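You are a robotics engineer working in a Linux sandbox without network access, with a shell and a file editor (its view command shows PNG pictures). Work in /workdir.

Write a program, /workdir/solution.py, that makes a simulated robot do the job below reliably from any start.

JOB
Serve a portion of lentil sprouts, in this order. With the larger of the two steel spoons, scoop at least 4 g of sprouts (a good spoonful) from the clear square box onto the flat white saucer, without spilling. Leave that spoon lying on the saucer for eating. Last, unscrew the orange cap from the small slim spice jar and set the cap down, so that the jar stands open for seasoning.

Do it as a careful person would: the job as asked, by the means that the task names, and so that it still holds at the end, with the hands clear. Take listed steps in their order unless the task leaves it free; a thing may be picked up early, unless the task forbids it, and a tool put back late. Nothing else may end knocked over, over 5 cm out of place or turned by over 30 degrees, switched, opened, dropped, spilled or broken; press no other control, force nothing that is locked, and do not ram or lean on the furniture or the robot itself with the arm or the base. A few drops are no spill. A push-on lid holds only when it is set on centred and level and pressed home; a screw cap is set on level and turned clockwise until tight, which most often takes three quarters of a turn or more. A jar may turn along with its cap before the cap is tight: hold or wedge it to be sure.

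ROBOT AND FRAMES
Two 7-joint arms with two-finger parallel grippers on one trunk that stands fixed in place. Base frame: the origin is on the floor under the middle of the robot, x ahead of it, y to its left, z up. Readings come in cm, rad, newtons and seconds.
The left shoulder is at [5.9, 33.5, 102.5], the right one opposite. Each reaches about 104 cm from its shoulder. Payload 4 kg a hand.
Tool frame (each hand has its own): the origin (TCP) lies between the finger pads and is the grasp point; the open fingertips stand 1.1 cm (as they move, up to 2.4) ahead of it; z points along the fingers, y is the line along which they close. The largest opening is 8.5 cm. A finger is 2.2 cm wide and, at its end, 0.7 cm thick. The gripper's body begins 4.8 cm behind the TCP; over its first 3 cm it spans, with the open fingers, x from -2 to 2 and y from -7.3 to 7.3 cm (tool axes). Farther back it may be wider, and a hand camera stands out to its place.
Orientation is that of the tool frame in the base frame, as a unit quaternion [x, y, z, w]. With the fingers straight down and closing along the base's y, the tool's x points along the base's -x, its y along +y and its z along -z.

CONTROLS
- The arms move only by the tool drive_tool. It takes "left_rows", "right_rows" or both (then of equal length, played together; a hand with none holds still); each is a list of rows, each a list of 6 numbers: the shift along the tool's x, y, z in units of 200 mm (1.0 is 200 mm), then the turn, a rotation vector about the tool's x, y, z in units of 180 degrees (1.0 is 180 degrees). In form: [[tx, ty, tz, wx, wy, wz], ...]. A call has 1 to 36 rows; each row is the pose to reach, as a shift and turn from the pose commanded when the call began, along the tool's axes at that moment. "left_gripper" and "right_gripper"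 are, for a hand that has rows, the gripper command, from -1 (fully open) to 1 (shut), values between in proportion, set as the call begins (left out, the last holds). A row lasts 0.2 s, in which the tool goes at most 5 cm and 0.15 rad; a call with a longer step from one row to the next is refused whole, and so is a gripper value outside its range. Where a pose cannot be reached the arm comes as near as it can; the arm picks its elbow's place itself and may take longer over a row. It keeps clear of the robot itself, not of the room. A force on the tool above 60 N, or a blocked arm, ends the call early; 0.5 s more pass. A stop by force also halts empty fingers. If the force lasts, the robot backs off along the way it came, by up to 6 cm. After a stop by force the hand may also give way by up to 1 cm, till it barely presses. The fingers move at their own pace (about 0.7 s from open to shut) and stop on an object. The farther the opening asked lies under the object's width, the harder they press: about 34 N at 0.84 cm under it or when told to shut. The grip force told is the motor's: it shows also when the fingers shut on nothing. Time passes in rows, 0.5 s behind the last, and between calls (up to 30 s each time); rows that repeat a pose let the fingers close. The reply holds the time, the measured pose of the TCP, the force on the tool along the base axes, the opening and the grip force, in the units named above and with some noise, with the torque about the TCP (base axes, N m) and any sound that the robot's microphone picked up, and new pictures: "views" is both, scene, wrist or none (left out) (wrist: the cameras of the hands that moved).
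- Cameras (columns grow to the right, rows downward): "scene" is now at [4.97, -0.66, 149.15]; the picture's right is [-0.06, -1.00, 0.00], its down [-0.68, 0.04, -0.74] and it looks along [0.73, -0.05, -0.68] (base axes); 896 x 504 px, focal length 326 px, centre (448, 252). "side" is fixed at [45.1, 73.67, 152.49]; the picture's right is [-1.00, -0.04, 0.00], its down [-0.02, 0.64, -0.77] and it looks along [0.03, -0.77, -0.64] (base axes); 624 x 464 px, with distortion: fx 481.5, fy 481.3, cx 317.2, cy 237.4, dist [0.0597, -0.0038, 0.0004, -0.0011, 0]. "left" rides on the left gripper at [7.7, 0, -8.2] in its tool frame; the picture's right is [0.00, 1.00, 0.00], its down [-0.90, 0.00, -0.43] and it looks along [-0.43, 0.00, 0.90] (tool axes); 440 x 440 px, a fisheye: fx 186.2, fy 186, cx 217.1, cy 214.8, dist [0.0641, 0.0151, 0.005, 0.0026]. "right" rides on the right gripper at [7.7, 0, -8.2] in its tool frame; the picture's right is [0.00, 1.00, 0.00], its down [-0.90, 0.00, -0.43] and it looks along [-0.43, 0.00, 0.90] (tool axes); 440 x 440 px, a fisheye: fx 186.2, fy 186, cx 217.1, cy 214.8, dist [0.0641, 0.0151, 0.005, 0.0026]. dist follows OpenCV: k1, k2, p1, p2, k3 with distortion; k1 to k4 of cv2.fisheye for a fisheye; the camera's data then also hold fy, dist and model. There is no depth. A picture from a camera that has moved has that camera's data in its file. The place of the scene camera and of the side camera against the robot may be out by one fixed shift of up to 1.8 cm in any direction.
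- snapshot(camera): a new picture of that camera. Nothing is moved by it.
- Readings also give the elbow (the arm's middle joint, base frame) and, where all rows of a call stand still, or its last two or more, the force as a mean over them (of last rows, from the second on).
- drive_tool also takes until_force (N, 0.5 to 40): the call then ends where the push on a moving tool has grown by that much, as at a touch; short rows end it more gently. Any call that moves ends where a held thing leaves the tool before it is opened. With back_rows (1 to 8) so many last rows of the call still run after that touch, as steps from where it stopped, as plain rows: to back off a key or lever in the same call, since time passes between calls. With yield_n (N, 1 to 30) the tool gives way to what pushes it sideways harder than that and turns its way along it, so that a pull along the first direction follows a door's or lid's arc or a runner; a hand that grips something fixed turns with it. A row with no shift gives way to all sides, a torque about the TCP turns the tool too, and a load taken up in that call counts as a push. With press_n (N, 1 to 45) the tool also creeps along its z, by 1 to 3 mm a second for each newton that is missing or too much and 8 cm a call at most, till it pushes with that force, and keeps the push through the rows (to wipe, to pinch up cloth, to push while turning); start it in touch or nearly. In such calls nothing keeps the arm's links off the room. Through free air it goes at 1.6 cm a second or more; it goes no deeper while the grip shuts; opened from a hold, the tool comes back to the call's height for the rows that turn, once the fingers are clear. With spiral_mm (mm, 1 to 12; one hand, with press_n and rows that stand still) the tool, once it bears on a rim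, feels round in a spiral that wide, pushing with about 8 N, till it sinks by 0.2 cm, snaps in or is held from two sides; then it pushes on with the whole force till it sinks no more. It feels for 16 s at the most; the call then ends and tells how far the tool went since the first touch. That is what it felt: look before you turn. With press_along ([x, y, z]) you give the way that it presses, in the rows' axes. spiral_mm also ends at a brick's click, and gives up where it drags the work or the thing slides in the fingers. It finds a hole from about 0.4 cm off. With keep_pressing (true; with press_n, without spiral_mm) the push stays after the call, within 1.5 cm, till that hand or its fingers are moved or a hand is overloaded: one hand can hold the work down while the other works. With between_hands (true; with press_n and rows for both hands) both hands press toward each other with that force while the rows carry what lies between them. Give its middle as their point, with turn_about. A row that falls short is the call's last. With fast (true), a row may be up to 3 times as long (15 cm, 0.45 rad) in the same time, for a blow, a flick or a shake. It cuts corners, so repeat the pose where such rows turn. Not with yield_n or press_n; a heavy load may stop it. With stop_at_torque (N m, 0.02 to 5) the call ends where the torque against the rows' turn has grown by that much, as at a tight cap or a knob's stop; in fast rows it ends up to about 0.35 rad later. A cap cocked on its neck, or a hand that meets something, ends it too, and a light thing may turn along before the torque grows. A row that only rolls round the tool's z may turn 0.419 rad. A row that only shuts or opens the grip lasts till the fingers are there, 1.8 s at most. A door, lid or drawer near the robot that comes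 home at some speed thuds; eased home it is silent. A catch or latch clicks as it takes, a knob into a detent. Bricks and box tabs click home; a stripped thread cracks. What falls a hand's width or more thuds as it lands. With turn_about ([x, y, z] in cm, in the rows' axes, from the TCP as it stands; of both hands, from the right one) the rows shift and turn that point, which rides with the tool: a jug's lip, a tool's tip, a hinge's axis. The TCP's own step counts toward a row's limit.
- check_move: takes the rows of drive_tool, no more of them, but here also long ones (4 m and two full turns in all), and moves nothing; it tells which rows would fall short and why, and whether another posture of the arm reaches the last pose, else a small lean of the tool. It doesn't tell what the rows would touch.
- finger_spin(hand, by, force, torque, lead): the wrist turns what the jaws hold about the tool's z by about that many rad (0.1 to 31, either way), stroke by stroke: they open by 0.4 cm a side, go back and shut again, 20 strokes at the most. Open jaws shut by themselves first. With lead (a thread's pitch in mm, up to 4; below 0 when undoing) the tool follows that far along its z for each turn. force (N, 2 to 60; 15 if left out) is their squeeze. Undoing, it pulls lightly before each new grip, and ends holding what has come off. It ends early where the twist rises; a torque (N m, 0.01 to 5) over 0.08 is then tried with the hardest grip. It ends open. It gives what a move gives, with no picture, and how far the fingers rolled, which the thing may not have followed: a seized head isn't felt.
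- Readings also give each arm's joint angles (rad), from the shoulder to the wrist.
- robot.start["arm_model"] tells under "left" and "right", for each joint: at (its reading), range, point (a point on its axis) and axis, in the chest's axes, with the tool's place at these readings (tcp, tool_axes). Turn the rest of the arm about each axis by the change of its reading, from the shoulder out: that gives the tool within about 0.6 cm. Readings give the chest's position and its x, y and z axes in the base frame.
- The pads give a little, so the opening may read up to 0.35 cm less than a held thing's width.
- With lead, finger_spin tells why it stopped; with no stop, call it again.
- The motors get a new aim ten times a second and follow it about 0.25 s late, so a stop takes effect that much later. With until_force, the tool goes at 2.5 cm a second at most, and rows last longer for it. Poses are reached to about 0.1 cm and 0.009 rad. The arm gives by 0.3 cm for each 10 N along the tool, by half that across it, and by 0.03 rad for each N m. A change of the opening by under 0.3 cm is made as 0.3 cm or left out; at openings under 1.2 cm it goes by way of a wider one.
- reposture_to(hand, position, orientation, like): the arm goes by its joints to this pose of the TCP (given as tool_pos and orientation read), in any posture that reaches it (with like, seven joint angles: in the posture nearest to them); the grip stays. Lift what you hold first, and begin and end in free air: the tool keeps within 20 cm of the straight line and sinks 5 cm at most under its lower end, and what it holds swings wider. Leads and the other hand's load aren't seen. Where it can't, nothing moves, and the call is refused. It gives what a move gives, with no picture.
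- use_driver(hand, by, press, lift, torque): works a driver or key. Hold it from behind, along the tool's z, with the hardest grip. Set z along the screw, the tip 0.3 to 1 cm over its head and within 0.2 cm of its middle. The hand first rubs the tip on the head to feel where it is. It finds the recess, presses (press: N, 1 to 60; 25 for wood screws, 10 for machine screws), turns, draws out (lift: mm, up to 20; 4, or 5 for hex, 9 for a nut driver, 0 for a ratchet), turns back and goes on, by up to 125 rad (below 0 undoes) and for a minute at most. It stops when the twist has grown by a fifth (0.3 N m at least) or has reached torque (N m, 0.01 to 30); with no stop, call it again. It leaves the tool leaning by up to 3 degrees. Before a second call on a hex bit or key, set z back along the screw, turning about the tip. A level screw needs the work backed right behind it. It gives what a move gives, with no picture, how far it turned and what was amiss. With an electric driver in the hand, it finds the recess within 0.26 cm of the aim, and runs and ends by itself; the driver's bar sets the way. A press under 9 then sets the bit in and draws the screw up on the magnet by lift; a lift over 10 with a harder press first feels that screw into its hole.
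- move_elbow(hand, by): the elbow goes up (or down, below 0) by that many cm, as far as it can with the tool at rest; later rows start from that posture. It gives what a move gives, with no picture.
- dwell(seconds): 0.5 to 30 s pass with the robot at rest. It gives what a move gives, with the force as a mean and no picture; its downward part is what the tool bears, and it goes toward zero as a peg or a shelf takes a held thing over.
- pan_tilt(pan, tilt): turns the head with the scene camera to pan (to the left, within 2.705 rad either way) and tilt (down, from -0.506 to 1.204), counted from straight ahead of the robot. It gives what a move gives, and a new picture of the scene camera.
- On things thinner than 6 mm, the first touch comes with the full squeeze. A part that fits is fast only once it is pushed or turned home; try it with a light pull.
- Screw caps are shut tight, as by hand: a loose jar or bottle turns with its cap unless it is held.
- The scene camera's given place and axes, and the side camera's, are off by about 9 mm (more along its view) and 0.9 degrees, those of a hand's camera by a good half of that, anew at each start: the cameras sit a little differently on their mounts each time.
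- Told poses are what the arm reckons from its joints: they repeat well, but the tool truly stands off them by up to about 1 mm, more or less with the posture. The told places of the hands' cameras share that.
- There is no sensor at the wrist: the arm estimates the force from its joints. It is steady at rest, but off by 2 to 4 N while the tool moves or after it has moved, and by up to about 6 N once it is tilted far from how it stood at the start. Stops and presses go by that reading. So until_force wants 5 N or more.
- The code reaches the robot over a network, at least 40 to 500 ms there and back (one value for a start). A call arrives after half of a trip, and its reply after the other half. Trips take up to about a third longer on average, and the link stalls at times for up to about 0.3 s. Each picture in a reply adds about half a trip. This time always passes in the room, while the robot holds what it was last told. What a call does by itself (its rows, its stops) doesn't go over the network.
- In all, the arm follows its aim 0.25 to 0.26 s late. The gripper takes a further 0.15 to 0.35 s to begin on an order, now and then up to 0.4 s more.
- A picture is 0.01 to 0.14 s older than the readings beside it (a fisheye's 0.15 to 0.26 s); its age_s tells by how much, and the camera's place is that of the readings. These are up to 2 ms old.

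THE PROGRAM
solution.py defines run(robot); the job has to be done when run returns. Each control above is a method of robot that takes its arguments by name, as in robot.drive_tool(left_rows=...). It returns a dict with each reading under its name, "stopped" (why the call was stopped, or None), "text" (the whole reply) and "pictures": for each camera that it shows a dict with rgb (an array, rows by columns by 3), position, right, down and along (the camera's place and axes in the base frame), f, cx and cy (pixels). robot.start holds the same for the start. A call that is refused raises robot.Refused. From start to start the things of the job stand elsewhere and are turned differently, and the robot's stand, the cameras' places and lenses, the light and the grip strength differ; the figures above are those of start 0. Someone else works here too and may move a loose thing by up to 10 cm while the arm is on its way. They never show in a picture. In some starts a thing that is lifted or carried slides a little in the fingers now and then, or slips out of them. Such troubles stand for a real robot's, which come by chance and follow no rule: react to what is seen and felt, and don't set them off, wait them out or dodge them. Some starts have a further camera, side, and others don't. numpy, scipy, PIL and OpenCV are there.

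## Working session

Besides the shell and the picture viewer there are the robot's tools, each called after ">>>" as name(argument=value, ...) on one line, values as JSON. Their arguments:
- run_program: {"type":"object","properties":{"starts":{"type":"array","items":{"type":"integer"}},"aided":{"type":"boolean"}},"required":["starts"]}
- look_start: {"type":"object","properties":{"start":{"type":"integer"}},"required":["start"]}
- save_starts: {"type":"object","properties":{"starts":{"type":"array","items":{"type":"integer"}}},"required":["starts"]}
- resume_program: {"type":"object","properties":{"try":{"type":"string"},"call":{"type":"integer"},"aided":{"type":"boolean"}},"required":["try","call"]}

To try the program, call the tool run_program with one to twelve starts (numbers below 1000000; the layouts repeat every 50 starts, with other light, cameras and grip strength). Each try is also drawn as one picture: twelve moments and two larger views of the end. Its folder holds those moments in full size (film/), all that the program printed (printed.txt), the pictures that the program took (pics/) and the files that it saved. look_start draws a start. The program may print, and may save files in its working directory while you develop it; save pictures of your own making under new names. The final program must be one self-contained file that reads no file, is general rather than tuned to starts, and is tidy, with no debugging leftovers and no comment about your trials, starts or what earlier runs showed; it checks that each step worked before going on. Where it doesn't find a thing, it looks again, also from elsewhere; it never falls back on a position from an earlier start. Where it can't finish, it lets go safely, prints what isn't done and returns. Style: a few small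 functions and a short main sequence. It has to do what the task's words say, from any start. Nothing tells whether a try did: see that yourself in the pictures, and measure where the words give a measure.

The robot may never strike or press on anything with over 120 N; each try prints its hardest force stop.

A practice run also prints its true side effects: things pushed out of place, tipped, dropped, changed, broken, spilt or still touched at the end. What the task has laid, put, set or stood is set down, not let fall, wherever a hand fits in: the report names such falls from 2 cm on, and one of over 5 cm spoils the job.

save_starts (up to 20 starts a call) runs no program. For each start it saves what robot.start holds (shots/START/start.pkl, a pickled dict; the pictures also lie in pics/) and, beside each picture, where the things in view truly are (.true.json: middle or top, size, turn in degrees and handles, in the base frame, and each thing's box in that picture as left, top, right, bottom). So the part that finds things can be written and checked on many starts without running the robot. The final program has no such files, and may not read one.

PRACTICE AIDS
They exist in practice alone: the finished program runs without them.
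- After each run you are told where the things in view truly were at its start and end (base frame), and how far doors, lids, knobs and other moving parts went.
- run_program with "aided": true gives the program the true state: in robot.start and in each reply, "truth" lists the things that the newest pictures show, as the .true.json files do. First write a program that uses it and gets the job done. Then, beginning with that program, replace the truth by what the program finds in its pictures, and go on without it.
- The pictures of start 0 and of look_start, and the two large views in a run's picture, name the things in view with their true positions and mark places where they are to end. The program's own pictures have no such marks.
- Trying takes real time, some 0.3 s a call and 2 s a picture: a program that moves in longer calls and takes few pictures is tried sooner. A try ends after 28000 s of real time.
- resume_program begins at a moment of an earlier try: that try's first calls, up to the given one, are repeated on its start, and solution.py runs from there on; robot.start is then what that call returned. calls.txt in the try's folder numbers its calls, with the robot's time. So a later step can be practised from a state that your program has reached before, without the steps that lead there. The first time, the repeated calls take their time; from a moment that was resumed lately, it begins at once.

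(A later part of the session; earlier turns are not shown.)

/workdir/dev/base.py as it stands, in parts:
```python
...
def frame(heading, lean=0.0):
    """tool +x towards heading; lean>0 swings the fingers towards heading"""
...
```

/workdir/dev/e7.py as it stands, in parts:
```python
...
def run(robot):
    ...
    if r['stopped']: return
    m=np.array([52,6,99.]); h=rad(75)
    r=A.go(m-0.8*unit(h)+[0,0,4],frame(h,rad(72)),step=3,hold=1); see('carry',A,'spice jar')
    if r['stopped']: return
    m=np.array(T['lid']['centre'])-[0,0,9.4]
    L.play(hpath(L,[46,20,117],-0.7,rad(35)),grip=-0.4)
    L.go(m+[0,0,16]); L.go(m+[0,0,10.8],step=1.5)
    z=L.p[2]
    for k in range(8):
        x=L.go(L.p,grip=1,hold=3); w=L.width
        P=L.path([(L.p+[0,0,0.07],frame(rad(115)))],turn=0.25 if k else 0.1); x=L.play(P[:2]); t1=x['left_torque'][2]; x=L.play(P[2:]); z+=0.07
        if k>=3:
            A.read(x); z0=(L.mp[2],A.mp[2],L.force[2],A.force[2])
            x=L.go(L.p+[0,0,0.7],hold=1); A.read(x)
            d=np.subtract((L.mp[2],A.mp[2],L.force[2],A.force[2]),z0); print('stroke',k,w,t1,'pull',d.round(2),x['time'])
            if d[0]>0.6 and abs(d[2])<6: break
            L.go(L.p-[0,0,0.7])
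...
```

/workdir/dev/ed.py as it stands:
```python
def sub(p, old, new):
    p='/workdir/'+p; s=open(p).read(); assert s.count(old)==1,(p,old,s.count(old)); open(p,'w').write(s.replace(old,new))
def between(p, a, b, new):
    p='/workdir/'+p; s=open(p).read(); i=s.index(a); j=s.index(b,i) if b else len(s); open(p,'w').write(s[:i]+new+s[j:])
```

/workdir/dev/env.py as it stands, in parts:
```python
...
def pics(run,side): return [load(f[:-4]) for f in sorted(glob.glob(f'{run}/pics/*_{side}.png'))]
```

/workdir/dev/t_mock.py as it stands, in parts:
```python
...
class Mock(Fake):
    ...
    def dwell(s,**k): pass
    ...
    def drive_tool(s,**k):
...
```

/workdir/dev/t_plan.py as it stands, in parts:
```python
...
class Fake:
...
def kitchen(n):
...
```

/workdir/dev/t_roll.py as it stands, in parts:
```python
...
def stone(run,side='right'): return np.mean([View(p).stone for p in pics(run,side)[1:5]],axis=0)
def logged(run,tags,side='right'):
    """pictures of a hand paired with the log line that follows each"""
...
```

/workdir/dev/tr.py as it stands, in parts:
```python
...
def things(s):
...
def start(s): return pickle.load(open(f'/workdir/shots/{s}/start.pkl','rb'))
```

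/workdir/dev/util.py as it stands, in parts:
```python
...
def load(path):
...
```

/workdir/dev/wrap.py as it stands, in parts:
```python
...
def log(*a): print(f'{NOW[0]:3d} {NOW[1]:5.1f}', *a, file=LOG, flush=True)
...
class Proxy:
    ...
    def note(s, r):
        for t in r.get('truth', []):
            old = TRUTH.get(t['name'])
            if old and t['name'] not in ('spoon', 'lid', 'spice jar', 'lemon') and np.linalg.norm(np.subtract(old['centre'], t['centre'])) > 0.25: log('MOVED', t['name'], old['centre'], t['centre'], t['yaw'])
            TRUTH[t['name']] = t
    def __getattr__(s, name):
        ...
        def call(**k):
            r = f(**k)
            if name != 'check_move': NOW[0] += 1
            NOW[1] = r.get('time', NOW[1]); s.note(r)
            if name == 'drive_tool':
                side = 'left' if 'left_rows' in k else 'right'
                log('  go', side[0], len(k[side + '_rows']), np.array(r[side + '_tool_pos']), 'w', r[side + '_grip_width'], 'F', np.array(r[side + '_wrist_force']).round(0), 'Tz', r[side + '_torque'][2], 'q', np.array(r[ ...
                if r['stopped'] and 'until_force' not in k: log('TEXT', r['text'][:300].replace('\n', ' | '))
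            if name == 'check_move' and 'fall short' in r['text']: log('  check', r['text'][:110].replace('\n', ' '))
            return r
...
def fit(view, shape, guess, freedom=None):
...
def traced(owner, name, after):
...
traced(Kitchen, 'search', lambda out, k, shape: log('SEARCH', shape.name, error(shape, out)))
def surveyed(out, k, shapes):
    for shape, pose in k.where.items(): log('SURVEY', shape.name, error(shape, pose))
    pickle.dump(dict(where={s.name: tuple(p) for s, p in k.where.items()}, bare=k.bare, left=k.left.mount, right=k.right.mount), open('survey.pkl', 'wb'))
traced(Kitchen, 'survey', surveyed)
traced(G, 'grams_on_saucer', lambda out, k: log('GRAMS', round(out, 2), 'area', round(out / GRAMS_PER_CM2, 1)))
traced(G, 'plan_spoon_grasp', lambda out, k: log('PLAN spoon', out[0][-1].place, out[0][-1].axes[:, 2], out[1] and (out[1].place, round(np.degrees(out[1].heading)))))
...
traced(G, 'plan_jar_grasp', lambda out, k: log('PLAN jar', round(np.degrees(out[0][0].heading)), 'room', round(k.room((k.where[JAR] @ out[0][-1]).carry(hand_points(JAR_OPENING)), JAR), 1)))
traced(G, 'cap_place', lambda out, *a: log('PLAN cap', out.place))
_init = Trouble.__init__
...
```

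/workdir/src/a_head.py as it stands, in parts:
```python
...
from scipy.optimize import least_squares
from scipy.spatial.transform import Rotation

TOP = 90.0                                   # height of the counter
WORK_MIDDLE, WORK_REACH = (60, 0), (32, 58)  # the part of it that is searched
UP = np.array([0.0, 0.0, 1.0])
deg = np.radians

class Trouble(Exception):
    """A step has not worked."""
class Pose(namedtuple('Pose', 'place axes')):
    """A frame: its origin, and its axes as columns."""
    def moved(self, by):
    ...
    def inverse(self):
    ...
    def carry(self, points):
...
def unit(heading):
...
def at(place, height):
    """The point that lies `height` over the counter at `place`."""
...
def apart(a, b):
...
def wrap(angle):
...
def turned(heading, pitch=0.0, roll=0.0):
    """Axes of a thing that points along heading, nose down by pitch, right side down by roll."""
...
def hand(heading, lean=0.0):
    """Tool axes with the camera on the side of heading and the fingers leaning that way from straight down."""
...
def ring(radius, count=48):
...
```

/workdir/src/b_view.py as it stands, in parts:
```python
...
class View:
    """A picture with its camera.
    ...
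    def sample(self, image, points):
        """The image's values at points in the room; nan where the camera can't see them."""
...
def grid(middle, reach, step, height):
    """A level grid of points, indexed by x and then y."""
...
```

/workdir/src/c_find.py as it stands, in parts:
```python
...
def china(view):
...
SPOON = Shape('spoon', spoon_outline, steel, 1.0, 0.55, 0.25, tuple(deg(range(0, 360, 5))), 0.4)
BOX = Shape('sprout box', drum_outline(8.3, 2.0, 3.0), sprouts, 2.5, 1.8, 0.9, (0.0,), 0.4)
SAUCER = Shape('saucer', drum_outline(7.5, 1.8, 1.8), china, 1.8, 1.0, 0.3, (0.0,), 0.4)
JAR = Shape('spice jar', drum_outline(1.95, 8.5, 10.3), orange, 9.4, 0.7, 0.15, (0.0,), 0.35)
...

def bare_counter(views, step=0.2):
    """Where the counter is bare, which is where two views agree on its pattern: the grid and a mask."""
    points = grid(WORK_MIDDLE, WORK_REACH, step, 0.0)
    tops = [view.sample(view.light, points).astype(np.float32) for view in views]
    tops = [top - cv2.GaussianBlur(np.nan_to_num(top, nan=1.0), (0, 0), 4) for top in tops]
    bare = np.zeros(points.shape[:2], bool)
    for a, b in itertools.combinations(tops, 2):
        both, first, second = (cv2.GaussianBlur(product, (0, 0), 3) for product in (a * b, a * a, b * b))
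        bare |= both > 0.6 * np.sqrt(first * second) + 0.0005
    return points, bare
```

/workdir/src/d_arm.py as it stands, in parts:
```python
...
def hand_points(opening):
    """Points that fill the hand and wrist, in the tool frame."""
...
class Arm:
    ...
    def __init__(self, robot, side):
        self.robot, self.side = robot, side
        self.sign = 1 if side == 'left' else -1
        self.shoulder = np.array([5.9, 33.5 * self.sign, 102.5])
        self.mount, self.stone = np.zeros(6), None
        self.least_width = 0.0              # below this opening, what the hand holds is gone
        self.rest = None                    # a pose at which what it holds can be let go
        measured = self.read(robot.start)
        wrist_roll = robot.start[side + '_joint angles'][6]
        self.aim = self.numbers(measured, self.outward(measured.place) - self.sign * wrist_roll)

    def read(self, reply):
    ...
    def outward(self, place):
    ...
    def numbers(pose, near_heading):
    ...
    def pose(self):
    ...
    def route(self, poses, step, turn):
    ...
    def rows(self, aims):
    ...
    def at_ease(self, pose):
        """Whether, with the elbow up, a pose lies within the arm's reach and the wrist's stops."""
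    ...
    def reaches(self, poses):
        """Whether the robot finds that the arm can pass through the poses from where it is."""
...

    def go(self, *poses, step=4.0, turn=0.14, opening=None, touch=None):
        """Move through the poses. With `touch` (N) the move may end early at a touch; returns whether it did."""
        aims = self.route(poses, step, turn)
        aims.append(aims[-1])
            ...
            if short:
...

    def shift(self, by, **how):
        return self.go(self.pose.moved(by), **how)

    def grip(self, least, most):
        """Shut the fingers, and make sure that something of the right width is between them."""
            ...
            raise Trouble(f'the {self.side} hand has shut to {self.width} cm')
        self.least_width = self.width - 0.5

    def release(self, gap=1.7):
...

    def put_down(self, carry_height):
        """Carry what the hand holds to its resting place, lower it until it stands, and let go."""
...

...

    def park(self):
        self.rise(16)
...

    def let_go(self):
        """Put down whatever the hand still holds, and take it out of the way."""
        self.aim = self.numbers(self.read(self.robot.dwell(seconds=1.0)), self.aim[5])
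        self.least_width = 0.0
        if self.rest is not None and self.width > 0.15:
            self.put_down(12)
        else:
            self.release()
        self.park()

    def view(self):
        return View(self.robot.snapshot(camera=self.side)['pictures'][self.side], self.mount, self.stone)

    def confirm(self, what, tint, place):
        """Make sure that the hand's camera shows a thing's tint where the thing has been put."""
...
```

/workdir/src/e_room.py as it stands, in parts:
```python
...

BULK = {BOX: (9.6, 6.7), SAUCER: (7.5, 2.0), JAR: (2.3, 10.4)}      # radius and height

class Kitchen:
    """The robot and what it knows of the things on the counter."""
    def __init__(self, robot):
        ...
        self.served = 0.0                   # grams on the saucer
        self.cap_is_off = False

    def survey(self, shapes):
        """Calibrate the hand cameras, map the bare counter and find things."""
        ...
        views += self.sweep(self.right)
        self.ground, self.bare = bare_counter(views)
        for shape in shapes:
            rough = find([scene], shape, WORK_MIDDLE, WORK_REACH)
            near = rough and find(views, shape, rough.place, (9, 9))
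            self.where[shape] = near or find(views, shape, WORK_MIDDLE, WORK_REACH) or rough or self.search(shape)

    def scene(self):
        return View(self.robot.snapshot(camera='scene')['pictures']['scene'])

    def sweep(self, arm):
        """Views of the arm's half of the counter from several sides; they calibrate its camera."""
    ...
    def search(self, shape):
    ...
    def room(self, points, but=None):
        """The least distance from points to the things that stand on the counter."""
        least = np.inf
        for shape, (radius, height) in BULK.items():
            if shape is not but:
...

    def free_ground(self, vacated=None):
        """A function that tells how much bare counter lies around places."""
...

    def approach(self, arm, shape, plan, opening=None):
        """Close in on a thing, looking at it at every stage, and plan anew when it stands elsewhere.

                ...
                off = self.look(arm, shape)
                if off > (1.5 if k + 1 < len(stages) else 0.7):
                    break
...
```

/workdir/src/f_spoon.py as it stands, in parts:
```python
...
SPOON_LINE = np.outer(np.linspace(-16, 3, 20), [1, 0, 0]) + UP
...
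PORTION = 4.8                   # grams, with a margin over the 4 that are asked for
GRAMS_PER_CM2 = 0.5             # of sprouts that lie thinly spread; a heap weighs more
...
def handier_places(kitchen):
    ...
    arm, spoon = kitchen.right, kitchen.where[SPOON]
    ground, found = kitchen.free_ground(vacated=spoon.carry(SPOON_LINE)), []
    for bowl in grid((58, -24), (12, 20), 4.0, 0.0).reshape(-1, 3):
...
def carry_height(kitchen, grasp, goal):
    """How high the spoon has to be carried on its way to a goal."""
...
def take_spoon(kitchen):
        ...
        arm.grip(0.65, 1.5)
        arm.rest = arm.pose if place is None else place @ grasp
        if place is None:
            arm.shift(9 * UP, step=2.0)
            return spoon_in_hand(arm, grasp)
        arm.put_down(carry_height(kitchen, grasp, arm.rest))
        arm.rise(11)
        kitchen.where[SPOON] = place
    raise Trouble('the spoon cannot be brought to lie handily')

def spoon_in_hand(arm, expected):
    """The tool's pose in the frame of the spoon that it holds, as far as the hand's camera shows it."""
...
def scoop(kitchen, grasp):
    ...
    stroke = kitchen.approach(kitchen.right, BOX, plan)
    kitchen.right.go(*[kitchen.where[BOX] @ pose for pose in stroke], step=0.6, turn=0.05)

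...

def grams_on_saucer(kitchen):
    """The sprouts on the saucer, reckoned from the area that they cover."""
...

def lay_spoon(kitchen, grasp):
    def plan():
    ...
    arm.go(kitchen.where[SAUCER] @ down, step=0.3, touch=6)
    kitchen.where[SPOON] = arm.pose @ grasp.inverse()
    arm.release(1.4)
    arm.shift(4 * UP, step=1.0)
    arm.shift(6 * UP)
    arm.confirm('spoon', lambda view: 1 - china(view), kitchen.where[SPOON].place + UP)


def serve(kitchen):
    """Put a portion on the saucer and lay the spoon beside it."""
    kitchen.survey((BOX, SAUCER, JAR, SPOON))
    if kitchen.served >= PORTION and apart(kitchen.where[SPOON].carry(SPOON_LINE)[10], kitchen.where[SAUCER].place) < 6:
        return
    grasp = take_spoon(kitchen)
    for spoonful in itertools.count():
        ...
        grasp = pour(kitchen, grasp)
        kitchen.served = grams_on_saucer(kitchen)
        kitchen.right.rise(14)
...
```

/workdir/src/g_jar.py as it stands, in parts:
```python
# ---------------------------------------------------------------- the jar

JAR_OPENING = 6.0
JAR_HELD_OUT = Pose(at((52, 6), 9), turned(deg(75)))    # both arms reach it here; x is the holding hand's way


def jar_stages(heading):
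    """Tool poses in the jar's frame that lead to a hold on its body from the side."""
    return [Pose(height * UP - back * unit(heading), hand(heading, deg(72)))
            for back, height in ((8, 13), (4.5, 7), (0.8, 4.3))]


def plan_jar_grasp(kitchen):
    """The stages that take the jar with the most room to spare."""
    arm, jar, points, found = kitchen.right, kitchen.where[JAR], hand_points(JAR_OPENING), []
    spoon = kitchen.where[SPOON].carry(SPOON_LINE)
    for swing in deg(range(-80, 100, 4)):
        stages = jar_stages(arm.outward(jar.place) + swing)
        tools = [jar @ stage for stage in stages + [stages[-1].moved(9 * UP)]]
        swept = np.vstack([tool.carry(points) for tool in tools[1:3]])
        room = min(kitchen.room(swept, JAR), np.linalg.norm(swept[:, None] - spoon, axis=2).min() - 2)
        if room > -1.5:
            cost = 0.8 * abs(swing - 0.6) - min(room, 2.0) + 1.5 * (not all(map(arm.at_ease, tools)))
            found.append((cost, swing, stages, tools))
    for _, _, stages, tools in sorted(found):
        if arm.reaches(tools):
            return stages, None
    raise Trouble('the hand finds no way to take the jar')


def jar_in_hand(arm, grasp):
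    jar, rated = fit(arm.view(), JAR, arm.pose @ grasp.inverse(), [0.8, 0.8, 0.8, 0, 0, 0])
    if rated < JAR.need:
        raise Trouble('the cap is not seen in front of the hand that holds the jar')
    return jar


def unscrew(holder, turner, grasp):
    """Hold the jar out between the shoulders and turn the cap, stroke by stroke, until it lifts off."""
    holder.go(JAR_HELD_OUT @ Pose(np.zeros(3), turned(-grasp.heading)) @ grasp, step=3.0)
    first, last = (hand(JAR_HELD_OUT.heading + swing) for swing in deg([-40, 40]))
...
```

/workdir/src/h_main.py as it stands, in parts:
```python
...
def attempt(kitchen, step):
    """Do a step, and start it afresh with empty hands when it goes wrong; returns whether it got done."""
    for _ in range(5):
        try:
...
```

View /tmp/a.png

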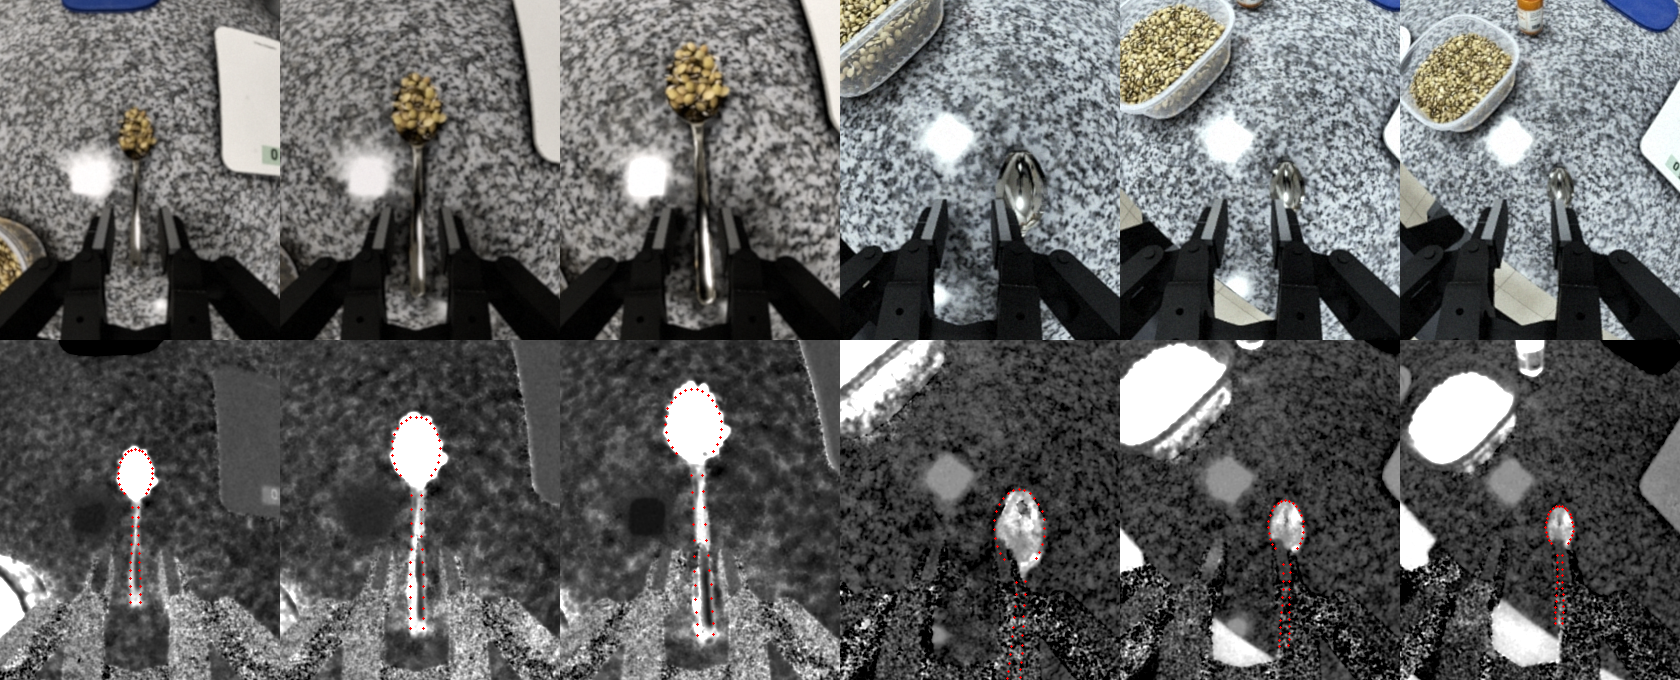

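```bash
cd /workdir/dev && cp -r ../src /tmp/src_020 && python3 - <<'EOF'
from ed import *
sub('src/a_head.py',"""WORK_MIDDLE, WORK_REACH = (60, 0), (32, 58)  # the part of it that is searched
""","""WORK_MIDDLE, WORK_REACH = (60, 0), (32, 58)  # the part of it that is searched
CELL = 0.2                                   # and the size of a cell in its maps
""")
between('src/c_find.py','def bare_counter',None,'''def bare_counter(views):
    """A map of where the counter is bare, which is where two views agree on its pattern."""
    points = grid(WORK_MIDDLE, WORK_REACH, CELL, 0.0)
    tops = [view.sample(view.light, points).astype(np.float32) for view in views]
    tops = [top - cv2.GaussianBlur(np.nan_to_num(top, nan=1.0), (0, 0), 4) for top in tops]
    bare = np.zeros(points.shape[:2], bool)
    for a, b in itertools.combinations(tops, 2):
        both, first, second = (cv2.GaussianBlur(product, (0, 0), 3) for product in (a * b, a * a, b * b))
        bare |= both > 0.6 * np.sqrt(first * second) + 0.0005
    return bare


def white_things(views):
    """A map of where flat white things lie."""
    points = grid(WORK_MIDDLE, WORK_REACH, CELL, 1.5)
    votes = sum(np.nan_to_num(np.sign(view.sample(china(view), points) - 0.5)) for view in views)
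    white = cv2.medianBlur((votes > 0).astype(np.uint8), 15)
    return cv2.morphologyEx(white, cv2.MORPH_OPEN, np.ones((25, 25))) > 0


def around(places, radius):
    """A map of what lies within a radius of some places."""
    points = grid(WORK_MIDDLE, WORK_REACH, CELL, 0.0)
    return np.any([np.linalg.norm((points - place)[..., :2], axis=2) < radius for place in places], axis=0)


def distance_to(marked):
    """A function that tells how far places are from what is marked in a map."""
    distance, corner = distance_transform_edt(~marked) * CELL, np.subtract(WORK_MIDDLE, WORK_REACH)
    return lambda places: map_coordinates(distance, ((places[:, :2] - corner) / CELL).T, order=0, mode='nearest')


''')
between('src/d_arm.py','    def go(self','    def shift(','''    def settle(self, near_heading):
        """Let the hand come to rest, and take where it is as its aim."""
        self.aim = self.numbers(self.read(self.robot.dwell(seconds=0.5)), near_heading)

    def drive(self, aims, **extra):
        """One call through the aims. If the robot breaks it off, the hand goes on from where it has got to."""
        for _ in range(4):
            try:
                return self.robot.drive_tool(**self.rows(aims), **extra)
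            except self.robot.Refused:
                self.settle((self.aim[5] + aims[-1][5]) / 2)
                aims = aims[np.linalg.norm((aims - self.aim) * [1, 1, 1, 15, 15, 15], axis=1).argmin():]
        raise Trouble(f'the robot refuses to move the {self.side} hand')

    def go(self, *poses, step=4.0, turn=0.14, opening=None, touch=None, at_once=36, exact=True):
        """Move through the poses. With `touch` (N) the move may end early at a touch; returns whether it did."""
        aims = self.route(poses, step, turn)
        aims.append(aims[-1])
        extra = {} if touch is None else {'until_force': touch}
        if opening is not None:
            extra[self.side + '_gripper'] = 1 - 2 * opening / 8.5
        for first in range(0, len(aims), at_once):
            part = aims[first:first + at_once]
            reply = self.drive(part, **extra)
            measured, stopped = self.read(reply), reply['stopped']
            short = np.linalg.norm(measured.place - part[-1][:3]) > 1.0 or 'out of reach' in reply['text']
            self.aim = self.numbers(measured, (self.aim[5] + part[-1][5]) / 2) if stopped or short else part[-1]
            if self.width < self.least_width:
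                self.least_width, self.rest = 0.0, None
                raise Trouble(f'the {self.side} hand has lost what it held')
            if stopped and touch is not None:
                return True
            if stopped or (short and exact):
                raise Trouble(f'the {self.side} hand was stopped: {stopped or "out of reach"}')
        return False

''')
between('src/d_arm.py','    def put_down(','    def park(','''    def set_at(self, goal, carry_height):
        """Carry what the hand holds to a goal, and lower it until it stands."""
        self.rise(goal.place[2] - TOP + carry_height)
        self.go(goal.moved(carry_height * UP), step=2.0, turn=0.1)
        if carry_height > 3:
            self.go(goal.moved(3 * UP), step=2.0)
        for _ in range(4):
            self.go(goal.moved(-0.8 * UP), step=0.35, touch=6)
            if self.aim[2] < goal.place[2] + 1.0:
                break

    def put_down(self):
        """Set what the hand holds at its resting place, and let go."""
        self.set_at(*self.rest)
        self.release()
        self.shift(4 * UP, step=1.5, exact=False)

    def rise(self, height):
        if self.aim[2] < TOP + height - 0.1:
            self.shift((TOP + height - self.aim[2]) * UP, step=2.5, exact=False)

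''')
between('src/d_arm.py','    def let_go(','    def view(','''    def let_go(self):
        """Put down whatever the hand still holds, and take it out of the way."""
        self.settle(self.aim[5])
        self.least_width = 0.0
        if self.rest is not None and self.width > 0.15:
            self.put_down()
        else:
            self.release()
        self.park()

''')
sub('src/d_arm.py',"self.rest = None                    # a pose at which what it holds can be let go","self.rest = None                    # where what it holds can be let go, and how high to carry it there")
sub('src/d_arm.py',"self.least_width = self.width - 0.5","self.least_width = self.width - 0.5 if self.width < 2 else self.width - 0.25")

sub('src/e_room.py',"SAUCER: (7.5, 2.0)","SAUCER: (7.5, 3.0)")
sub('src/e_room.py',"""        self.cap_is_off = False
""","""        self.jar_home = None                # where the jar stood when it was first taken
        self.cap_is_off = False
""")
sub('src/e_room.py',"""        self.ground, self.bare = bare_counter(views)
        for shape in shapes:
""","""        for shape in (BOX, SAUCER, JAR, SPOON):
""")
sub('src/e_room.py',"def survey(self, shapes):","def survey(self):")
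sub('src/e_room.py',"""or rough or self.search(shape)
""","""or rough or self.search(shape)
        white = white_things(views)
        self.bare = bare_counter(views) & ~white
        self.to_scale = distance_to(white & ~around([self.where[SAUCER].place], 10))
""")
sub('src/e_room.py',"        least = np.inf\n","        least = np.maximum(self.to_scale(points) + 0.5, points[:, 2] - TOP - 2).min()\n")
between('src/e_room.py','    def free_ground(','    def approach(','''    def free_ground(self, vacated):
        """A function that tells how much bare counter lies around places, once some places have been vacated."""
        return distance_to(~(self.bare | around(vacated, 3)))

''')
sub('src/e_room.py',"def approach(self, arm, shape, plan, opening=None):","def approach(self, arm, shape, plan, opening=None, slack=1.5):")
sub('src/e_room.py',"(1.5 if k + 1 < len(stages) else 0.7)","(1.5 if k + 1 < len(stages) else slack)")

sub('src/f_spoon.py',"kitchen.free_ground(vacated=spoon.carry(SPOON_LINE))","kitchen.free_ground(spoon.carry(SPOON_LINE))")
between('src/f_spoon.py',"        arm.rest = arm.pose if place is None","        arm.rise(11)","""        if place is None:
            arm.rest = arm.pose, 12
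            arm.shift(9 * UP, step=2.0)
            return spoon_in_hand(arm, grasp)
        arm.rest = place @ grasp, carry_height(kitchen, grasp, place @ grasp)
        arm.put_down()
""")
sub('src/f_spoon.py',"step=0.6, turn=0.05)","step=0.6, turn=0.05, at_once=6)")
sub('src/f_spoon.py',"""    kitchen.survey((BOX, SAUCER, JAR, SPOON))
    if kitchen.served >= PORTION and apart(kitchen.where[SPOON].carry(SPOON_LINE)[10], kitchen.where[SAUCER].place) < 6:
        return
""","""    kitchen.survey()
""")
EOF
cat > t_onsaucer.py <<'EOF'
from t_roll import *
def areas(v,middle):
    pts=grid(middle,(7,7),0.1,0.9); inside=np.linalg.norm((pts-middle)[...,:2],axis=2)<6.5
    warm=v.sample(v.warm,pts); ch=v.sample(china(v),pts); pale=v.sample(v.pale,pts)
    ref=np.nanmedian(pale[inside])
    return ((warm>0.27)&inside).sum()*0.01, ((warm<=0.27)&(ch<0.5)&inside).sum()*0.01, ((warm<=0.27)&(pale<0.6*ref)&inside).sum()*0.01, ((pale<0.6*ref)&inside).sum()*0.01,ref
for run in sorted(glob.glob('/workdir/runs/020_*')+glob.glob('/workdir/runs/017_*')):
    S=pickle.load(open(run+'/survey.pkl','rb')); mid=S['where']['saucer'][0]; o=run[-11:]
    try:
        for p,l in logged(run,'CONFIRM spoon|TROUBLE the spoon is not'): o+=' with '+str(np.array(areas(View(p,S['right'],stone(run)),mid)))
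    except AssertionError: pass
    o+=' without '+str(np.array(areas(View(pics(run,'left')[2],S['left'],stone(run,'left')),mid)))
    print(o)
EOF
python3 t_onsaucer.py
```

```text
/017_start1 without [0.  0.  0.  0.  1.8]
017_start10 without [0.   0.   0.   0.   1.61]
017_start13 without [0.   0.   0.   0.   1.72]
/017_start2 without [0.  0.  0.  0.  1.7]
017_start23 without [0.   0.   0.   0.   1.72]
017_start28 without [0.   0.   0.   0.   1.69]
017_start33 without [0.  0.  0.  0.  1.6]
/017_start4 without [0.   0.   0.   0.   1.59]
/017_start5 without [0.   0.   0.   0.   1.63]
/017_start6 without [0.   0.   0.   0.   1.84]
/017_start7 without [0.   0.   0.   0.   1.67]
/017_start8 without [0.   0.   0.   0.   1.74]
020_start10 with [ 6.33 39.39 19.26 24.87  1.36] without [0.   0.   0.   0.   1.61]
020_start11 with [10.66 22.77  8.74 18.68  1.36] without [0.   0.   0.   0.   1.54]
020_start12 with [ 6.41 31.5  16.19 21.18  1.48] without [0.   0.   0.   0.   1.81]
020_start13 without [0.   0.   0.   0.   1.72]
020_start14 with [ 2.69 27.13 17.27 19.65  1.53] without [0.   0.   0.   0.   1.74]
020_start15 without [0.   0.   0.   0.   1.63]
020_start16 with [12.64 30.59 15.73 26.95  1.37] without [0.   0.   0.   0.   1.55]
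020_start17 with [ 6.3  37.6  18.01 23.62  1.37] without [0.   0.   0.   0.   1.69]
020_start18 without [0.   0.   0.   0.   1.66]
020_start33 with [ 6.18 29.76 14.85 18.66  1.53] without [0.  0.  0.  0.  1.6]
/020_start4 with [ 7.11 36.58 18.8  24.3   1.4 ] without [0.   0.   0.   0.   1.59]
/020_start9 with [ 7.15 33.31 17.08 22.5   1.41] without [0.   0.   0.   0.   1.56]
```

```bash
cd /workdir/dev && python3 - <<'EOF'
from ed import *
between('src/f_spoon.py','def grams_on_saucer','def lay_spoon','''def on_saucer(kitchen):
    """The areas (cm2) that sprouts and steel cover on the saucer."""
    view, middle = kitchen.right.view(), kitchen.where[SAUCER].place
    points = grid(middle, (7, 7), 0.1, 0.9)
    points = points[np.linalg.norm((points - middle)[..., :2], axis=2) < 7]
    warm, pale = view.sample(view.warm, points) > 0.27, view.sample(view.pale, points)
    return warm.sum() * 0.1 ** 2, (~warm & (pale < 0.85)).sum() * 0.1 ** 2


''')
sub('src/f_spoon.py',"""    kitchen.where[SPOON] = arm.pose @ grasp.inverse()
    arm.release(1.4)
    arm.shift(4 * UP, step=1.0)
    arm.shift(6 * UP)
    arm.confirm('spoon', lambda view: 1 - china(view), kitchen.where[SPOON].place + UP)
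""","""    arm.release(1.4)
    arm.shift(4 * UP, step=1.0, exact=False)
    arm.shift(6 * UP, exact=False)
    if on_saucer(kitchen)[1] < 5:
        raise Trouble('the spoon is not seen on the saucer')
""")
sub('src/f_spoon.py',"kitchen.served = grams_on_saucer(kitchen)","kitchen.served = on_saucer(kitchen)[0] * GRAMS_PER_CM2")
open('/workdir/src/g_jar.py','w').write('''# ---------------------------------------------------------------- the jar

JAR_OPENING = 6.0
STROKE = deg(40)                # of the hand on the cap, to each side of the holding hand's heading


def jar_stages(heading):
    """Tool poses in the jar's frame that lead to a hold on its body from the side."""
    return [Pose(height * UP - back * unit(heading), hand(heading, deg(72)))
            for back, height in ((8, 13), (4.5, 7), (0.8, 4.3))]


def plan_jar_grasp(kitchen):
    """The stages that take the jar with the most room to spare."""
    arm, jar, points, found = kitchen.right, kitchen.where[JAR], hand_points(JAR_OPENING), []
    for swing in deg(range(-80, 100, 4)):
        stages = jar_stages(arm.outward(jar.place) + swing)
        tools = [jar @ stage for stage in stages]
        room = kitchen.room(np.vstack([tool.carry(points) for tool in tools[1:]]), JAR)
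        if room > -1.5:
            cost = 0.8 * abs(swing - 0.7) - min(room, 2.0) + 1.5 * (not all(map(arm.at_ease, tools)))
            found.append((cost, swing, stages, tools))
    for _, _, stages, tools in sorted(found):
        if arm.reaches(tools):
            return stages, None
    raise Trouble('the hand finds no way to take the jar')


def take_jar(kitchen):
    """Close the right hand on the jar; returns the tool's pose in the jar's frame."""
    arm = kitchen.right
    arm.rise(16)
    kitchen.approach(arm, JAR, lambda: plan_jar_grasp(kitchen), JAR_OPENING, slack=0.7)
    arm.grip(4.0, 4.7)
    kitchen.jar_home = kitchen.jar_home or kitchen.where[JAR]
    return kitchen.where[JAR].inverse() @ arm.pose


def jar_carry_height(kitchen, grasp, start, goal):
    """How high the jar has to be carried between two of its poses: low wherever the way is free."""
    points, ground = hand_points(4.3), kitchen.free_ground([kitchen.jar_home.place])
    jars = [Pose(start.place + part * (goal.place - start.place), turned(start.heading + part * wrap(goal.heading - start.heading)))
            for part in np.linspace(0, 1, 12)]
    if ground(np.array([jar.place for jar in jars])).min() > 3:
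        for height in (1, 4, 7):
            rooms = [kitchen.room((jar @ grasp).moved(height * UP).carry(points), JAR) for jar in jars]
            if min(rooms) >= min(rooms[0], rooms[-1], 1.0) - 0.3:
                return height
    return 11


def work_place(kitchen, grasp):
    """A pose for the jar in the open, near its own place, at which both hands can work."""
    holder, turner, jar = kitchen.right, kitchen.left, kitchen.where[JAR]
    points, ground, found = hand_points(4.3), kitchen.free_ground([kitchen.jar_home.place]), []
    spots = grid(jar.place, (24, 32), 2.0, 0.0).reshape(-1, 3)
    for spot, space in zip(spots, ground(spots)):
        if space > 5 and turner.at_ease(Pose(spot + 14 * UP, hand(1.2))):
            for turn in deg(range(-40, 61, 10)):
                place = Pose(spot, turned(turn))
                tool = place @ grasp
                if deg(30) < tool.heading < deg(100) and holder.at_ease(tool):
                    room = kitchen.room(tool.carry(points), JAR)
                    cost = 0.15 * apart(spot, jar.place) + 0.5 * abs(turn) - 0.5 * min(space, 9) - min(room, 2)
                    found += [(cost, len(found), place)] * (room > 0)
    found = [(cost + 0.4 * jar_carry_height(kitchen, grasp, jar, place), k, place) for cost, k, place in sorted(found)[:30]]
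    for _, _, place in sorted(found):
        if holder.reaches([place @ grasp]):
            return place
    raise Trouble('there is no free place to open the jar at')


def cap_place(kitchen, jar_way, grasp):
    """The tool's pose for setting the cap down beside the jar, clear of the way that the jar takes back."""
    arm, ground, points, found = kitchen.left, kitchen.free_ground([kitchen.jar_home.place]), hand_points(5.5), []
    holder = hand_points(JAR_OPENING)
    holding = KDTree((jar_way[0] @ grasp).carry(holder))
    passing = KDTree(np.vstack([(jar @ grasp).carry(holder[holder[:, 2] > -19])[:, :2] for jar in jar_way]))
    spots = grid(jar_way[0].place, (24, 24), 2.0, 0.0).reshape(-1, 3)
    spaces = np.minimum(ground(spots), passing.query(spots[:, :2])[0] - 1.5)
    for (spot, space), heading in itertools.product(zip(spots, spaces), deg([60, 90, 120])):
        tool = Pose(spot + 2.3 * UP, hand(heading))
        if space > 3.5 and arm.at_ease(tool.moved(11 * UP)):
            swept = np.vstack([tool.moved(height * UP).carry(points) for height in (0, 5, 11)])
            low = swept[swept[:, 2] < TOP + 10]
            if kitchen.room(swept) > 1.5 and kitchen.room(spot[None]) > 3.5 and holding.query(swept)[0].min() > 3:
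                unknown = np.mean(ground(low) < 1)
                found.append((0.3 * apart(spot, jar_way[0].place) + 0.1 * spot[0] + 10 * unknown - min(space, 5), len(found), tool))
    for _, _, tool in sorted(found)[:20]:
        if arm.reaches([tool.moved(11 * UP), tool]):
            return tool
    raise Trouble('there is no free spot for the cap')


def jar_in_hand(arm, grasp):
    jar, rated = fit(arm.view(), JAR, arm.pose @ grasp.inverse(), [0.8, 0.8, 0.8, 0, 0, 0])
    if rated < JAR.need:
        raise Trouble('the cap is not seen in front of the hand that holds the jar')
    return jar


def unscrew(holder, turner, grasp):
    """Turn the cap of the jar that one hand holds, stroke by stroke, until it lifts off."""
    first, last = (hand(holder.pose.heading + swing) for swing in (-STROKE, STROKE))
    place = jar_in_hand(holder, grasp).place + 10.8 * UP
    turner.go(Pose(place + [-9, 5, 7], first), Pose(place + 3.2 * UP, first), step=3.0, opening=6.0)
    for stroke in range(12):
        turner.go(Pose(place, first), step=1.5, turn=0.4 if stroke else 0.14)
        turner.grip(3.5, 4.15)
        place = place + 0.07 * UP
        turner.go(Pose(place, last), turn=0.25 if stroke else 0.1)
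        if stroke >= 3:
            if not turner.shift(2.2 * UP, step=0.25, touch=10):
                return
            turner.go(Pose(place, last))
        turner.release(1.5)
    raise Trouble('the cap does not come off')
''')
EOF
```

```text
(no output)
```

```bash
cd /workdir/dev && python3 - <<'EOF'
from ed import *
between('src/c_find.py','def white_things','def around(','''def patches(views, tint, height, size):
    """A map of the patches, no smaller than a size, in which most views show a tint at a height."""
    points, cells = grid(WORK_MIDDLE, WORK_REACH, CELL, height), int(size / CELL)
    votes = sum(np.nan_to_num(np.sign(view.sample(tint(view), points) - 0.5)) for view in views)
    smooth = cv2.medianBlur((votes > 0).astype(np.uint8), cells // 2 | 1)
    return cv2.morphologyEx(smooth, cv2.MORPH_OPEN, np.ones((cells | 1, cells | 1))) > 0


''')
sub('src/e_room.py',"white = white_things(views)","white = patches(views, china, 1.5, 5.0)")
sub('src/a_head.py',"from scipy.spatial.transform","from scipy.spatial import KDTree\nfrom scipy.spatial.transform")
sub('src/d_arm.py','''until it stands."""
''','''until it stands."""
        if np.allclose(self.numbers(goal, self.aim[5]), self.aim, atol=0.1):
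            return
''')
between('src/g_jar.py','def jar_carry_height','def jar_in_hand','''def jar_way(start, goal):
    """The poses that the jar goes through from one place to another."""
    turn = wrap(goal.heading - start.heading)
    return [Pose(start.place + part * (goal.place - start.place), turned(start.heading + part * turn))
            for part in np.linspace(0, 1, 12)]


def jar_carry_height(kitchen, grasp, way, ground):
    """How high the jar has to be carried: just off the counter wherever the way is free."""
    points = grasp.carry(hand_points(4.3))
    if ground(np.array([jar.place for jar in way])).min() > 3:
        for height in (1, 4, 7):
            rooms = [kitchen.room(jar.carry(points) + height * UP, JAR) for jar in way]
            if min(rooms) > min(rooms[0], rooms[-1], 1.0) - 0.3:
                return height
    return 11


def work_place(kitchen, grasp, ground):
    """A pose for the jar in the open, near its own place, at which both hands can work."""
    holder, turner, jar, points, found = kitchen.right, kitchen.left, kitchen.where[JAR], hand_points(4.3), []
    spots = grid(jar.place, (24, 32), 2.0, 0.0).reshape(-1, 3)
    for spot, space in zip(spots, ground(spots)):
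        if space > 5 and turner.at_ease(Pose(spot + 14 * UP, hand(1.2))):
            for turn in deg(range(-40, 61, 10)):
                place = Pose(spot, turned(turn))
                tool = place @ grasp
                if deg(30) < tool.heading < deg(100) and holder.at_ease(tool):
                    room = min(kitchen.room(tool.carry(points), JAR), 2)
                    if room > 0:
                        cost = 0.15 * apart(spot, jar.place) + 0.5 * abs(turn) - 0.5 * min(space, 9) - room
                        found.append((cost, len(found), place))
    found = [(cost + 0.4 * jar_carry_height(kitchen, grasp, jar_way(jar, place), ground), k, place)
             for cost, k, place in sorted(found)[:30]]
    for _, _, place in sorted(found):
        if holder.reaches([place @ grasp]):
            return place
    raise Trouble('there is no free place to open the jar at')


def cap_place(kitchen, grasp, way_back, ground):
    """The tool's pose for setting the cap down near the jar, clear of the hand that holds it and of its way back."""
    arm, points, found = kitchen.left, hand_points(5.5), []
    holder = np.vstack([grasp.carry(hand_points(JAR_OPENING))] + [ring(2.2, 8) + height * UP for height in (0, 5, 10)])
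    holding = KDTree(way_back[0].carry(holder))
    passing = KDTree(np.vstack([jar.carry(holder[holder[:, 2] < 6])[:, :2] for jar in way_back]))
    spots = grid(way_back[0].place, (24, 24), 2.0, 0.0).reshape(-1, 3)
    spaces = np.minimum(ground(spots), passing.query(spots[:, :2])[0])
    for (spot, space), heading in itertools.product(zip(spots, spaces), deg([60, 90, 120])):
        tool = Pose(spot + 2.3 * UP, hand(heading))
        if space > 3.5 and kitchen.room(spot[None], JAR) > 3.5 and arm.at_ease(tool.moved(11 * UP)):
            swept = np.vstack([tool.carry(points) + height * UP for height in (0, 5, 11)])
            if kitchen.room(swept, JAR) > 1.5 and holding.query(swept, distance_upper_bound=3)[0].min() >= 3:
                covered = np.mean(ground(swept[swept[:, 2] < TOP + 10]) < 1)
                cost = 0.3 * apart(spot, way_back[0].place) + 0.1 * spot[0] + 10 * covered - min(space, 5)
                found.append((cost, len(found), tool))
    for _, _, tool in sorted(found)[:20]:
        if arm.reaches([tool.moved(11 * UP), tool]):
            return tool
    raise Trouble('there is no free spot for the cap')


''')
sub('src/g_jar.py',"place + [-9, 5, 7]","place + [-5, 9, 6]")
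open('/workdir/src/g_jar.py','a').write('''

def cap_is_down(kitchen):
    """Whether the cap is seen to lie on the counter."""
    views = kitchen.sweep(kitchen.left)
    kitchen.left.park()
    return (patches(views, orange, 1.0, 1.2) & kitchen.bare & ~around([kitchen.jar_home.place], 4)).any()


def open_jar(kitchen):
    """Stand the jar where both hands reach it, unscrew the cap, set it down and put the jar back."""
    holder, turner = kitchen.right, kitchen.left
    if kitchen.cap_is_off and cap_is_down(kitchen):
        return
    grasp = take_jar(kitchen)
    ground = kitchen.free_ground([kitchen.jar_home.place, kitchen.where[JAR].place])
    place = work_place(kitchen, grasp, ground)
    way_there, way_back = jar_way(kitchen.where[JAR], place), jar_way(place, kitchen.jar_home)
    spot = cap_place(kitchen, grasp, way_back, ground)
    holder.rest = kitchen.jar_home @ grasp, jar_carry_height(kitchen, grasp, way_back, ground)
    holder.set_at(place @ grasp, jar_carry_height(kitchen, grasp, way_there, ground))
    unscrew(holder, turner, grasp)
    kitchen.cap_is_off, turner.rest = True, (spot, 11)
    turner.put_down()
    turner.confirm('cap', orange, at(spot.place, 1.8))
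    turner.park()
    holder.put_down()
    holder.go(kitchen.jar_home @ jar_stages(grasp.heading)[0], step=2.0, exact=False)
    holder.confirm('jar', orange, at(kitchen.jar_home.place, 6.3))
    holder.rise(20)


''')
sub('src/h_main.py',"range(5)","range(8)")
s=open('wrap.py').read()
s=s.replace("t['centre'], t['yaw'])","t['centre'], t.get('yaw'))").replace("def surveyed(out, k, shapes)","def surveyed(out, k)")
s=s.replace("traced(G, 'grams_on_saucer', lambda out, k: log('GRAMS', round(out, 2), 'area', round(out / GRAMS_PER_CM2, 1)))","traced(G, 'on_saucer', lambda out, k: log('GRAMS steel', 'area', round(out[0], 1), round(out[1], 1), TRUTH.get('spoon', {}).get('centre'), TRUTH.get('spoon', {}).get('yaw')))")
s=s.replace("traced(G, 'cap_place', lambda out, *a: log('PLAN cap', out.place))","""traced(G, 'cap_place', lambda out, k, g, way, gr: log('PLAN cap', out.place, round(np.degrees(out.heading)), 'work', way[0].place[:2], round(np.degrees((way[0] @ g).heading)), 'h', jar_carry_height(k, g, way, gr)))
traced(G, 'cap_is_down', lambda out, k: log('CAPDOWN', out))""")
s=s.replace("""            r = f(**k)
""","""            try: r = f(**k)
            except s.Refused as e: log('REFUSED', name, str(e)[:80]); raise
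""")
open('wrap.py','w').write(s)
EOF
cat > t_jar.py <<'EOF'
from t_plan import *
def kitchen2(n):
    k=Kitchen(Fake(n)); T=things(n)
    for name,sh in {'spoon':SPOON,'sprout box':BOX,'saucer':SAUCER,'spice jar':JAR}.items():
        k.where[sh]=Pose(at(T[name]['centre'],0),turned(deg(T[name]['yaw']) if sh is SPOON else 0))
    k.where[SPOON]=k.where[SPOON]@Pose(np.array([6.5,0,0]),np.eye(3))
    g=grid(WORK_MIDDLE,WORK_REACH,CELL,0.); k.bare=g[...,0]>k.where[BOX].place[0]-11
    k.bare&=~around([k.where[BOX].place],7)&~around([k.where[SAUCER].place],7.5)
    for name,t in T.items():
        if 'bottle' in name: k.bare&=~around([t['centre']],2.6)
        if 'tumbler' in name: k.bare&=~around([t['centre']],3)
    k.to_scale=distance_to(around([(75,-42,0)],9))
    return k
if __name__=='__main__':
  for n in map(int,sys.argv[1:]) if sys.argv[1:] else range(40):
    k=kitchen2(n); t=time.time(); j=k.where[JAR]; o=f'{n:2d} jar {j.place[0]:.0f},{j.place[1]:.0f}'
    try:
        g=plan_jar_grasp(k)[0][-1]; k.jar_home=j; o+=f' h{np.degrees(g.heading):.0f} r{k.room((j@g).carry(hand_points(6)),JAR):.1f}'
        gr=k.free_ground([j.place]); w=work_place(k,g,gr); way=jar_way(w,j)
        o+=f' | work {w.place[0]:.0f},{w.place[1]:.0f} d{apart(w.place,j.place):.0f} h{np.degrees((w@g).heading):.0f} r{k.room((w@g).carry(hand_points(4.3)),JAR):.1f} lift {jar_carry_height(k,g,way,gr)} {time.time()-t:.1f}s'
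        c=cap_place(k,g,way,gr); o+=f' | cap {(c.place-w.place)[:2]} h{np.degrees(c.heading):.0f}'
    except Trouble as e: o+=' TROUBLE '+str(e)
    print(o,f'{time.time()-t:.1f}s')
EOF
python3 t_jar.py
```

```text
 0 jar 74,-0 h70 r2.1 | work 68,22 d23 h100 r1.1 lift 4 0.1s | cap [-2. 12.] h60 0.2s
 1 jar 69,-5 h65 r5.5 | work 63,5 d12 h95 r3.4 lift 1 0.1s | cap [-4. 10.] h120 0.3s
 2 jar 74,19 h78 r5.0 | work 68,19 d6 h88 r4.0 lift 1 0.2s | cap [-8.  8.] h90 0.3s
 3 jar 79,-1 h64 r7.0 | work 67,15 d20 h94 r4.0 lift 1 0.1s | cap [-8.  8.] h90 0.3s
 4 jar 66,-8 h102 r1.4 | work 66,12 d20 h92 r2.1 lift 4 0.1s | cap [-4. 10.] h120 0.2s
 5 jar 72,-6 h62 r6.9 | work 64,6 d14 h92 r0.9 lift 1 0.1s | cap [ 4. 10.] h60 0.2s
 6 jar 59,37 h101 r1.0 | work 61,37 d2 h91 r1.5 lift 1 0.2s | cap [-10.   6.] h120 0.3s
 7 jar 66,32 h87 r2.4 | work 66,32 d0 h87 r2.4 lift 1 0.2s | cap [-8.  8.] h90 0.4s
 8 jar 72,13 h75 r9.4 | work 68,15 d4 h75 r6.1 lift 1 0.2s | cap [-18.   0.] h60 0.3s
 9 jar 71,-2 h66 r5.4 | work 65,8 d12 h96 r2.9 lift 1 0.1s | cap [-4. 10.] h120 0.3s
10 jar 79,23 h78 r7.6 | work 69,23 d10 h88 r3.4 lift 1 0.2s | cap [-8.  8.] h90 0.4s
11 jar 74,-2 h93 r1.4 | work 70,26 d28 h93 r0.9 lift 4 0.1s | cap [-8.  8.] h90 0.3s
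12 jar 67,14 h90 r2.2 | work 67,14 d0 h90 r2.4 lift 1 0.2s | cap [-8.  8.] h120 0.3s
13 jar 63,18 h86 r2.3 | work 63,18 d0 h86 r2.6 lift 1 0.2s | cap [ 0. 12.] h60 0.4s
14 jar 83,15 h72 r12.4 | work 69,21 d15 h92 r4.7 lift 1 0.2s | cap [-8.  8.] h90 0.3s
15 jar 72,2 h68 r7.9 | work 64,6 d9 h88 r1.9 lift 1 0.2s | cap [-4. 10.] h120 0.3s
16 jar 66,17 h80 r4.7 | work 66,17 d0 h80 r4.9 lift 1 0.2s | cap [-8.  8.] h90 0.4s
17 jar 64,24 h92 r4.0 | work 64,24 d0 h92 r4.2 lift 1 0.2s | cap [-8.  8.] h90 0.4s
18 jar 83,20 h70 r4.7 | work 69,30 d17 h90 r1.1 lift 1 0.1s | cap [-10.   6.] h120 0.3s
19 jar 72,-2 h66 r4.7 | work 52,-10 d22 h76 r4.4 lift 1 0.1s | cap [14. 24.] h60 0.1s
20 jar 75,13 h74 r2.9 | work 69,23 d12 h94 r1.6 lift 1 0.1s | cap [-8.  8.] h90 0.3s
21 jar 74,24 h80 r4.0 | work 68,24 d6 h90 r3.4 lift 1 0.2s | cap [-10.   6.] h120 0.3s
22 jar 73,-2 h93 r1.2 | work 69,26 d28 h93 r1.1 lift 4 0.1s | cap [-10.   6.] h120 0.2s
23 jar 61,34 h11 r0.4 | work 57,42 d9 h31 r2.2 lift 1 0.2s | cap [-6. 10.] h90 0.3s
24 jar 74,2 h68 r7.9 | work 64,6 d11 h88 r3.4 lift 1 0.1s | cap [-4. 10.] h120 0.2s
25 jar 85,11 h69 r5.9 | work 69,39 d32 h79 r2.1 lift 1 0.1s | cap [-10.   6.] h120 0.3s
26 jar 85,18 h65 r4.0 | work 69,34 d23 h85 r0.8 lift 1 0.1s | cap [-10.   6.] h120 0.3s
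27 jar 70,14 h92 r1.0 | work 68,22 d8 h92 r0.2 lift 1 0.2s | cap [-8.  8.] h90 0.3s
28 jar 61,11 h111 r-0.8 | work 67,13 d6 h91 r2.9 lift 1 0.1s | cap [ 2. 12.] h60 0.2s
29 jar 72,12 h75 r9.6 | work 68,14 d4 h75 r6.1 lift 1 0.2s | cap [-4. 10.] h120 0.3s
30 jar 70,23 h81 r4.0 | work 68,23 d2 h81 r2.0 lift 1 0.2s | cap [-4. 12.] h60 0.3s
31 jar 72,11 h74 r7.1 | work 66,11 d6 h84 r3.4 lift 1 0.2s | cap [-10.   6.] h120 0.3s
32 jar 81,20 h76 r5.0 | work 69,26 d13 h96 r1.3 lift 1 0.2s | cap [-8.  8.] h90 0.3s
33 jar 66,3 h79 r2.4 | work 64,7 d4 h89 r2.1 lift 1 0.2s | cap [-4. 10.] h60 0.3s
34 jar 74,33 h76 r3.8 | work 70,31 d4 h86 r5.2 lift 1 0.1s | cap [-14.   6.] h60 0.3s
35 jar 64,2 h91 r2.4 | work 64,8 d6 h91 r2.3 lift 1 0.1s | cap [-4. 10.] h120 0.3s
36 jar 68,17 h79 r4.9 | work 66,17 d2 h79 r3.0 lift 1 0.2s | cap [-4. 10.] h120 0.4s
37 jar 78,7 h69 r8.2 | work 68,15 d13 h99 r2.1 lift 1 0.1s | cap [-4. 10.] h120 0.3s
38 jar 74,21 h79 r4.2 | work 70,25 d6 h89 r4.6 lift 1 0.2s | cap [-10.   6.] h120 0.4s
39 jar 72,24 h89 r1.8 | work 70,26 d3 h89 r1.1 lift 1 0.2s | cap [-12.   6.] h90 0.3s
```

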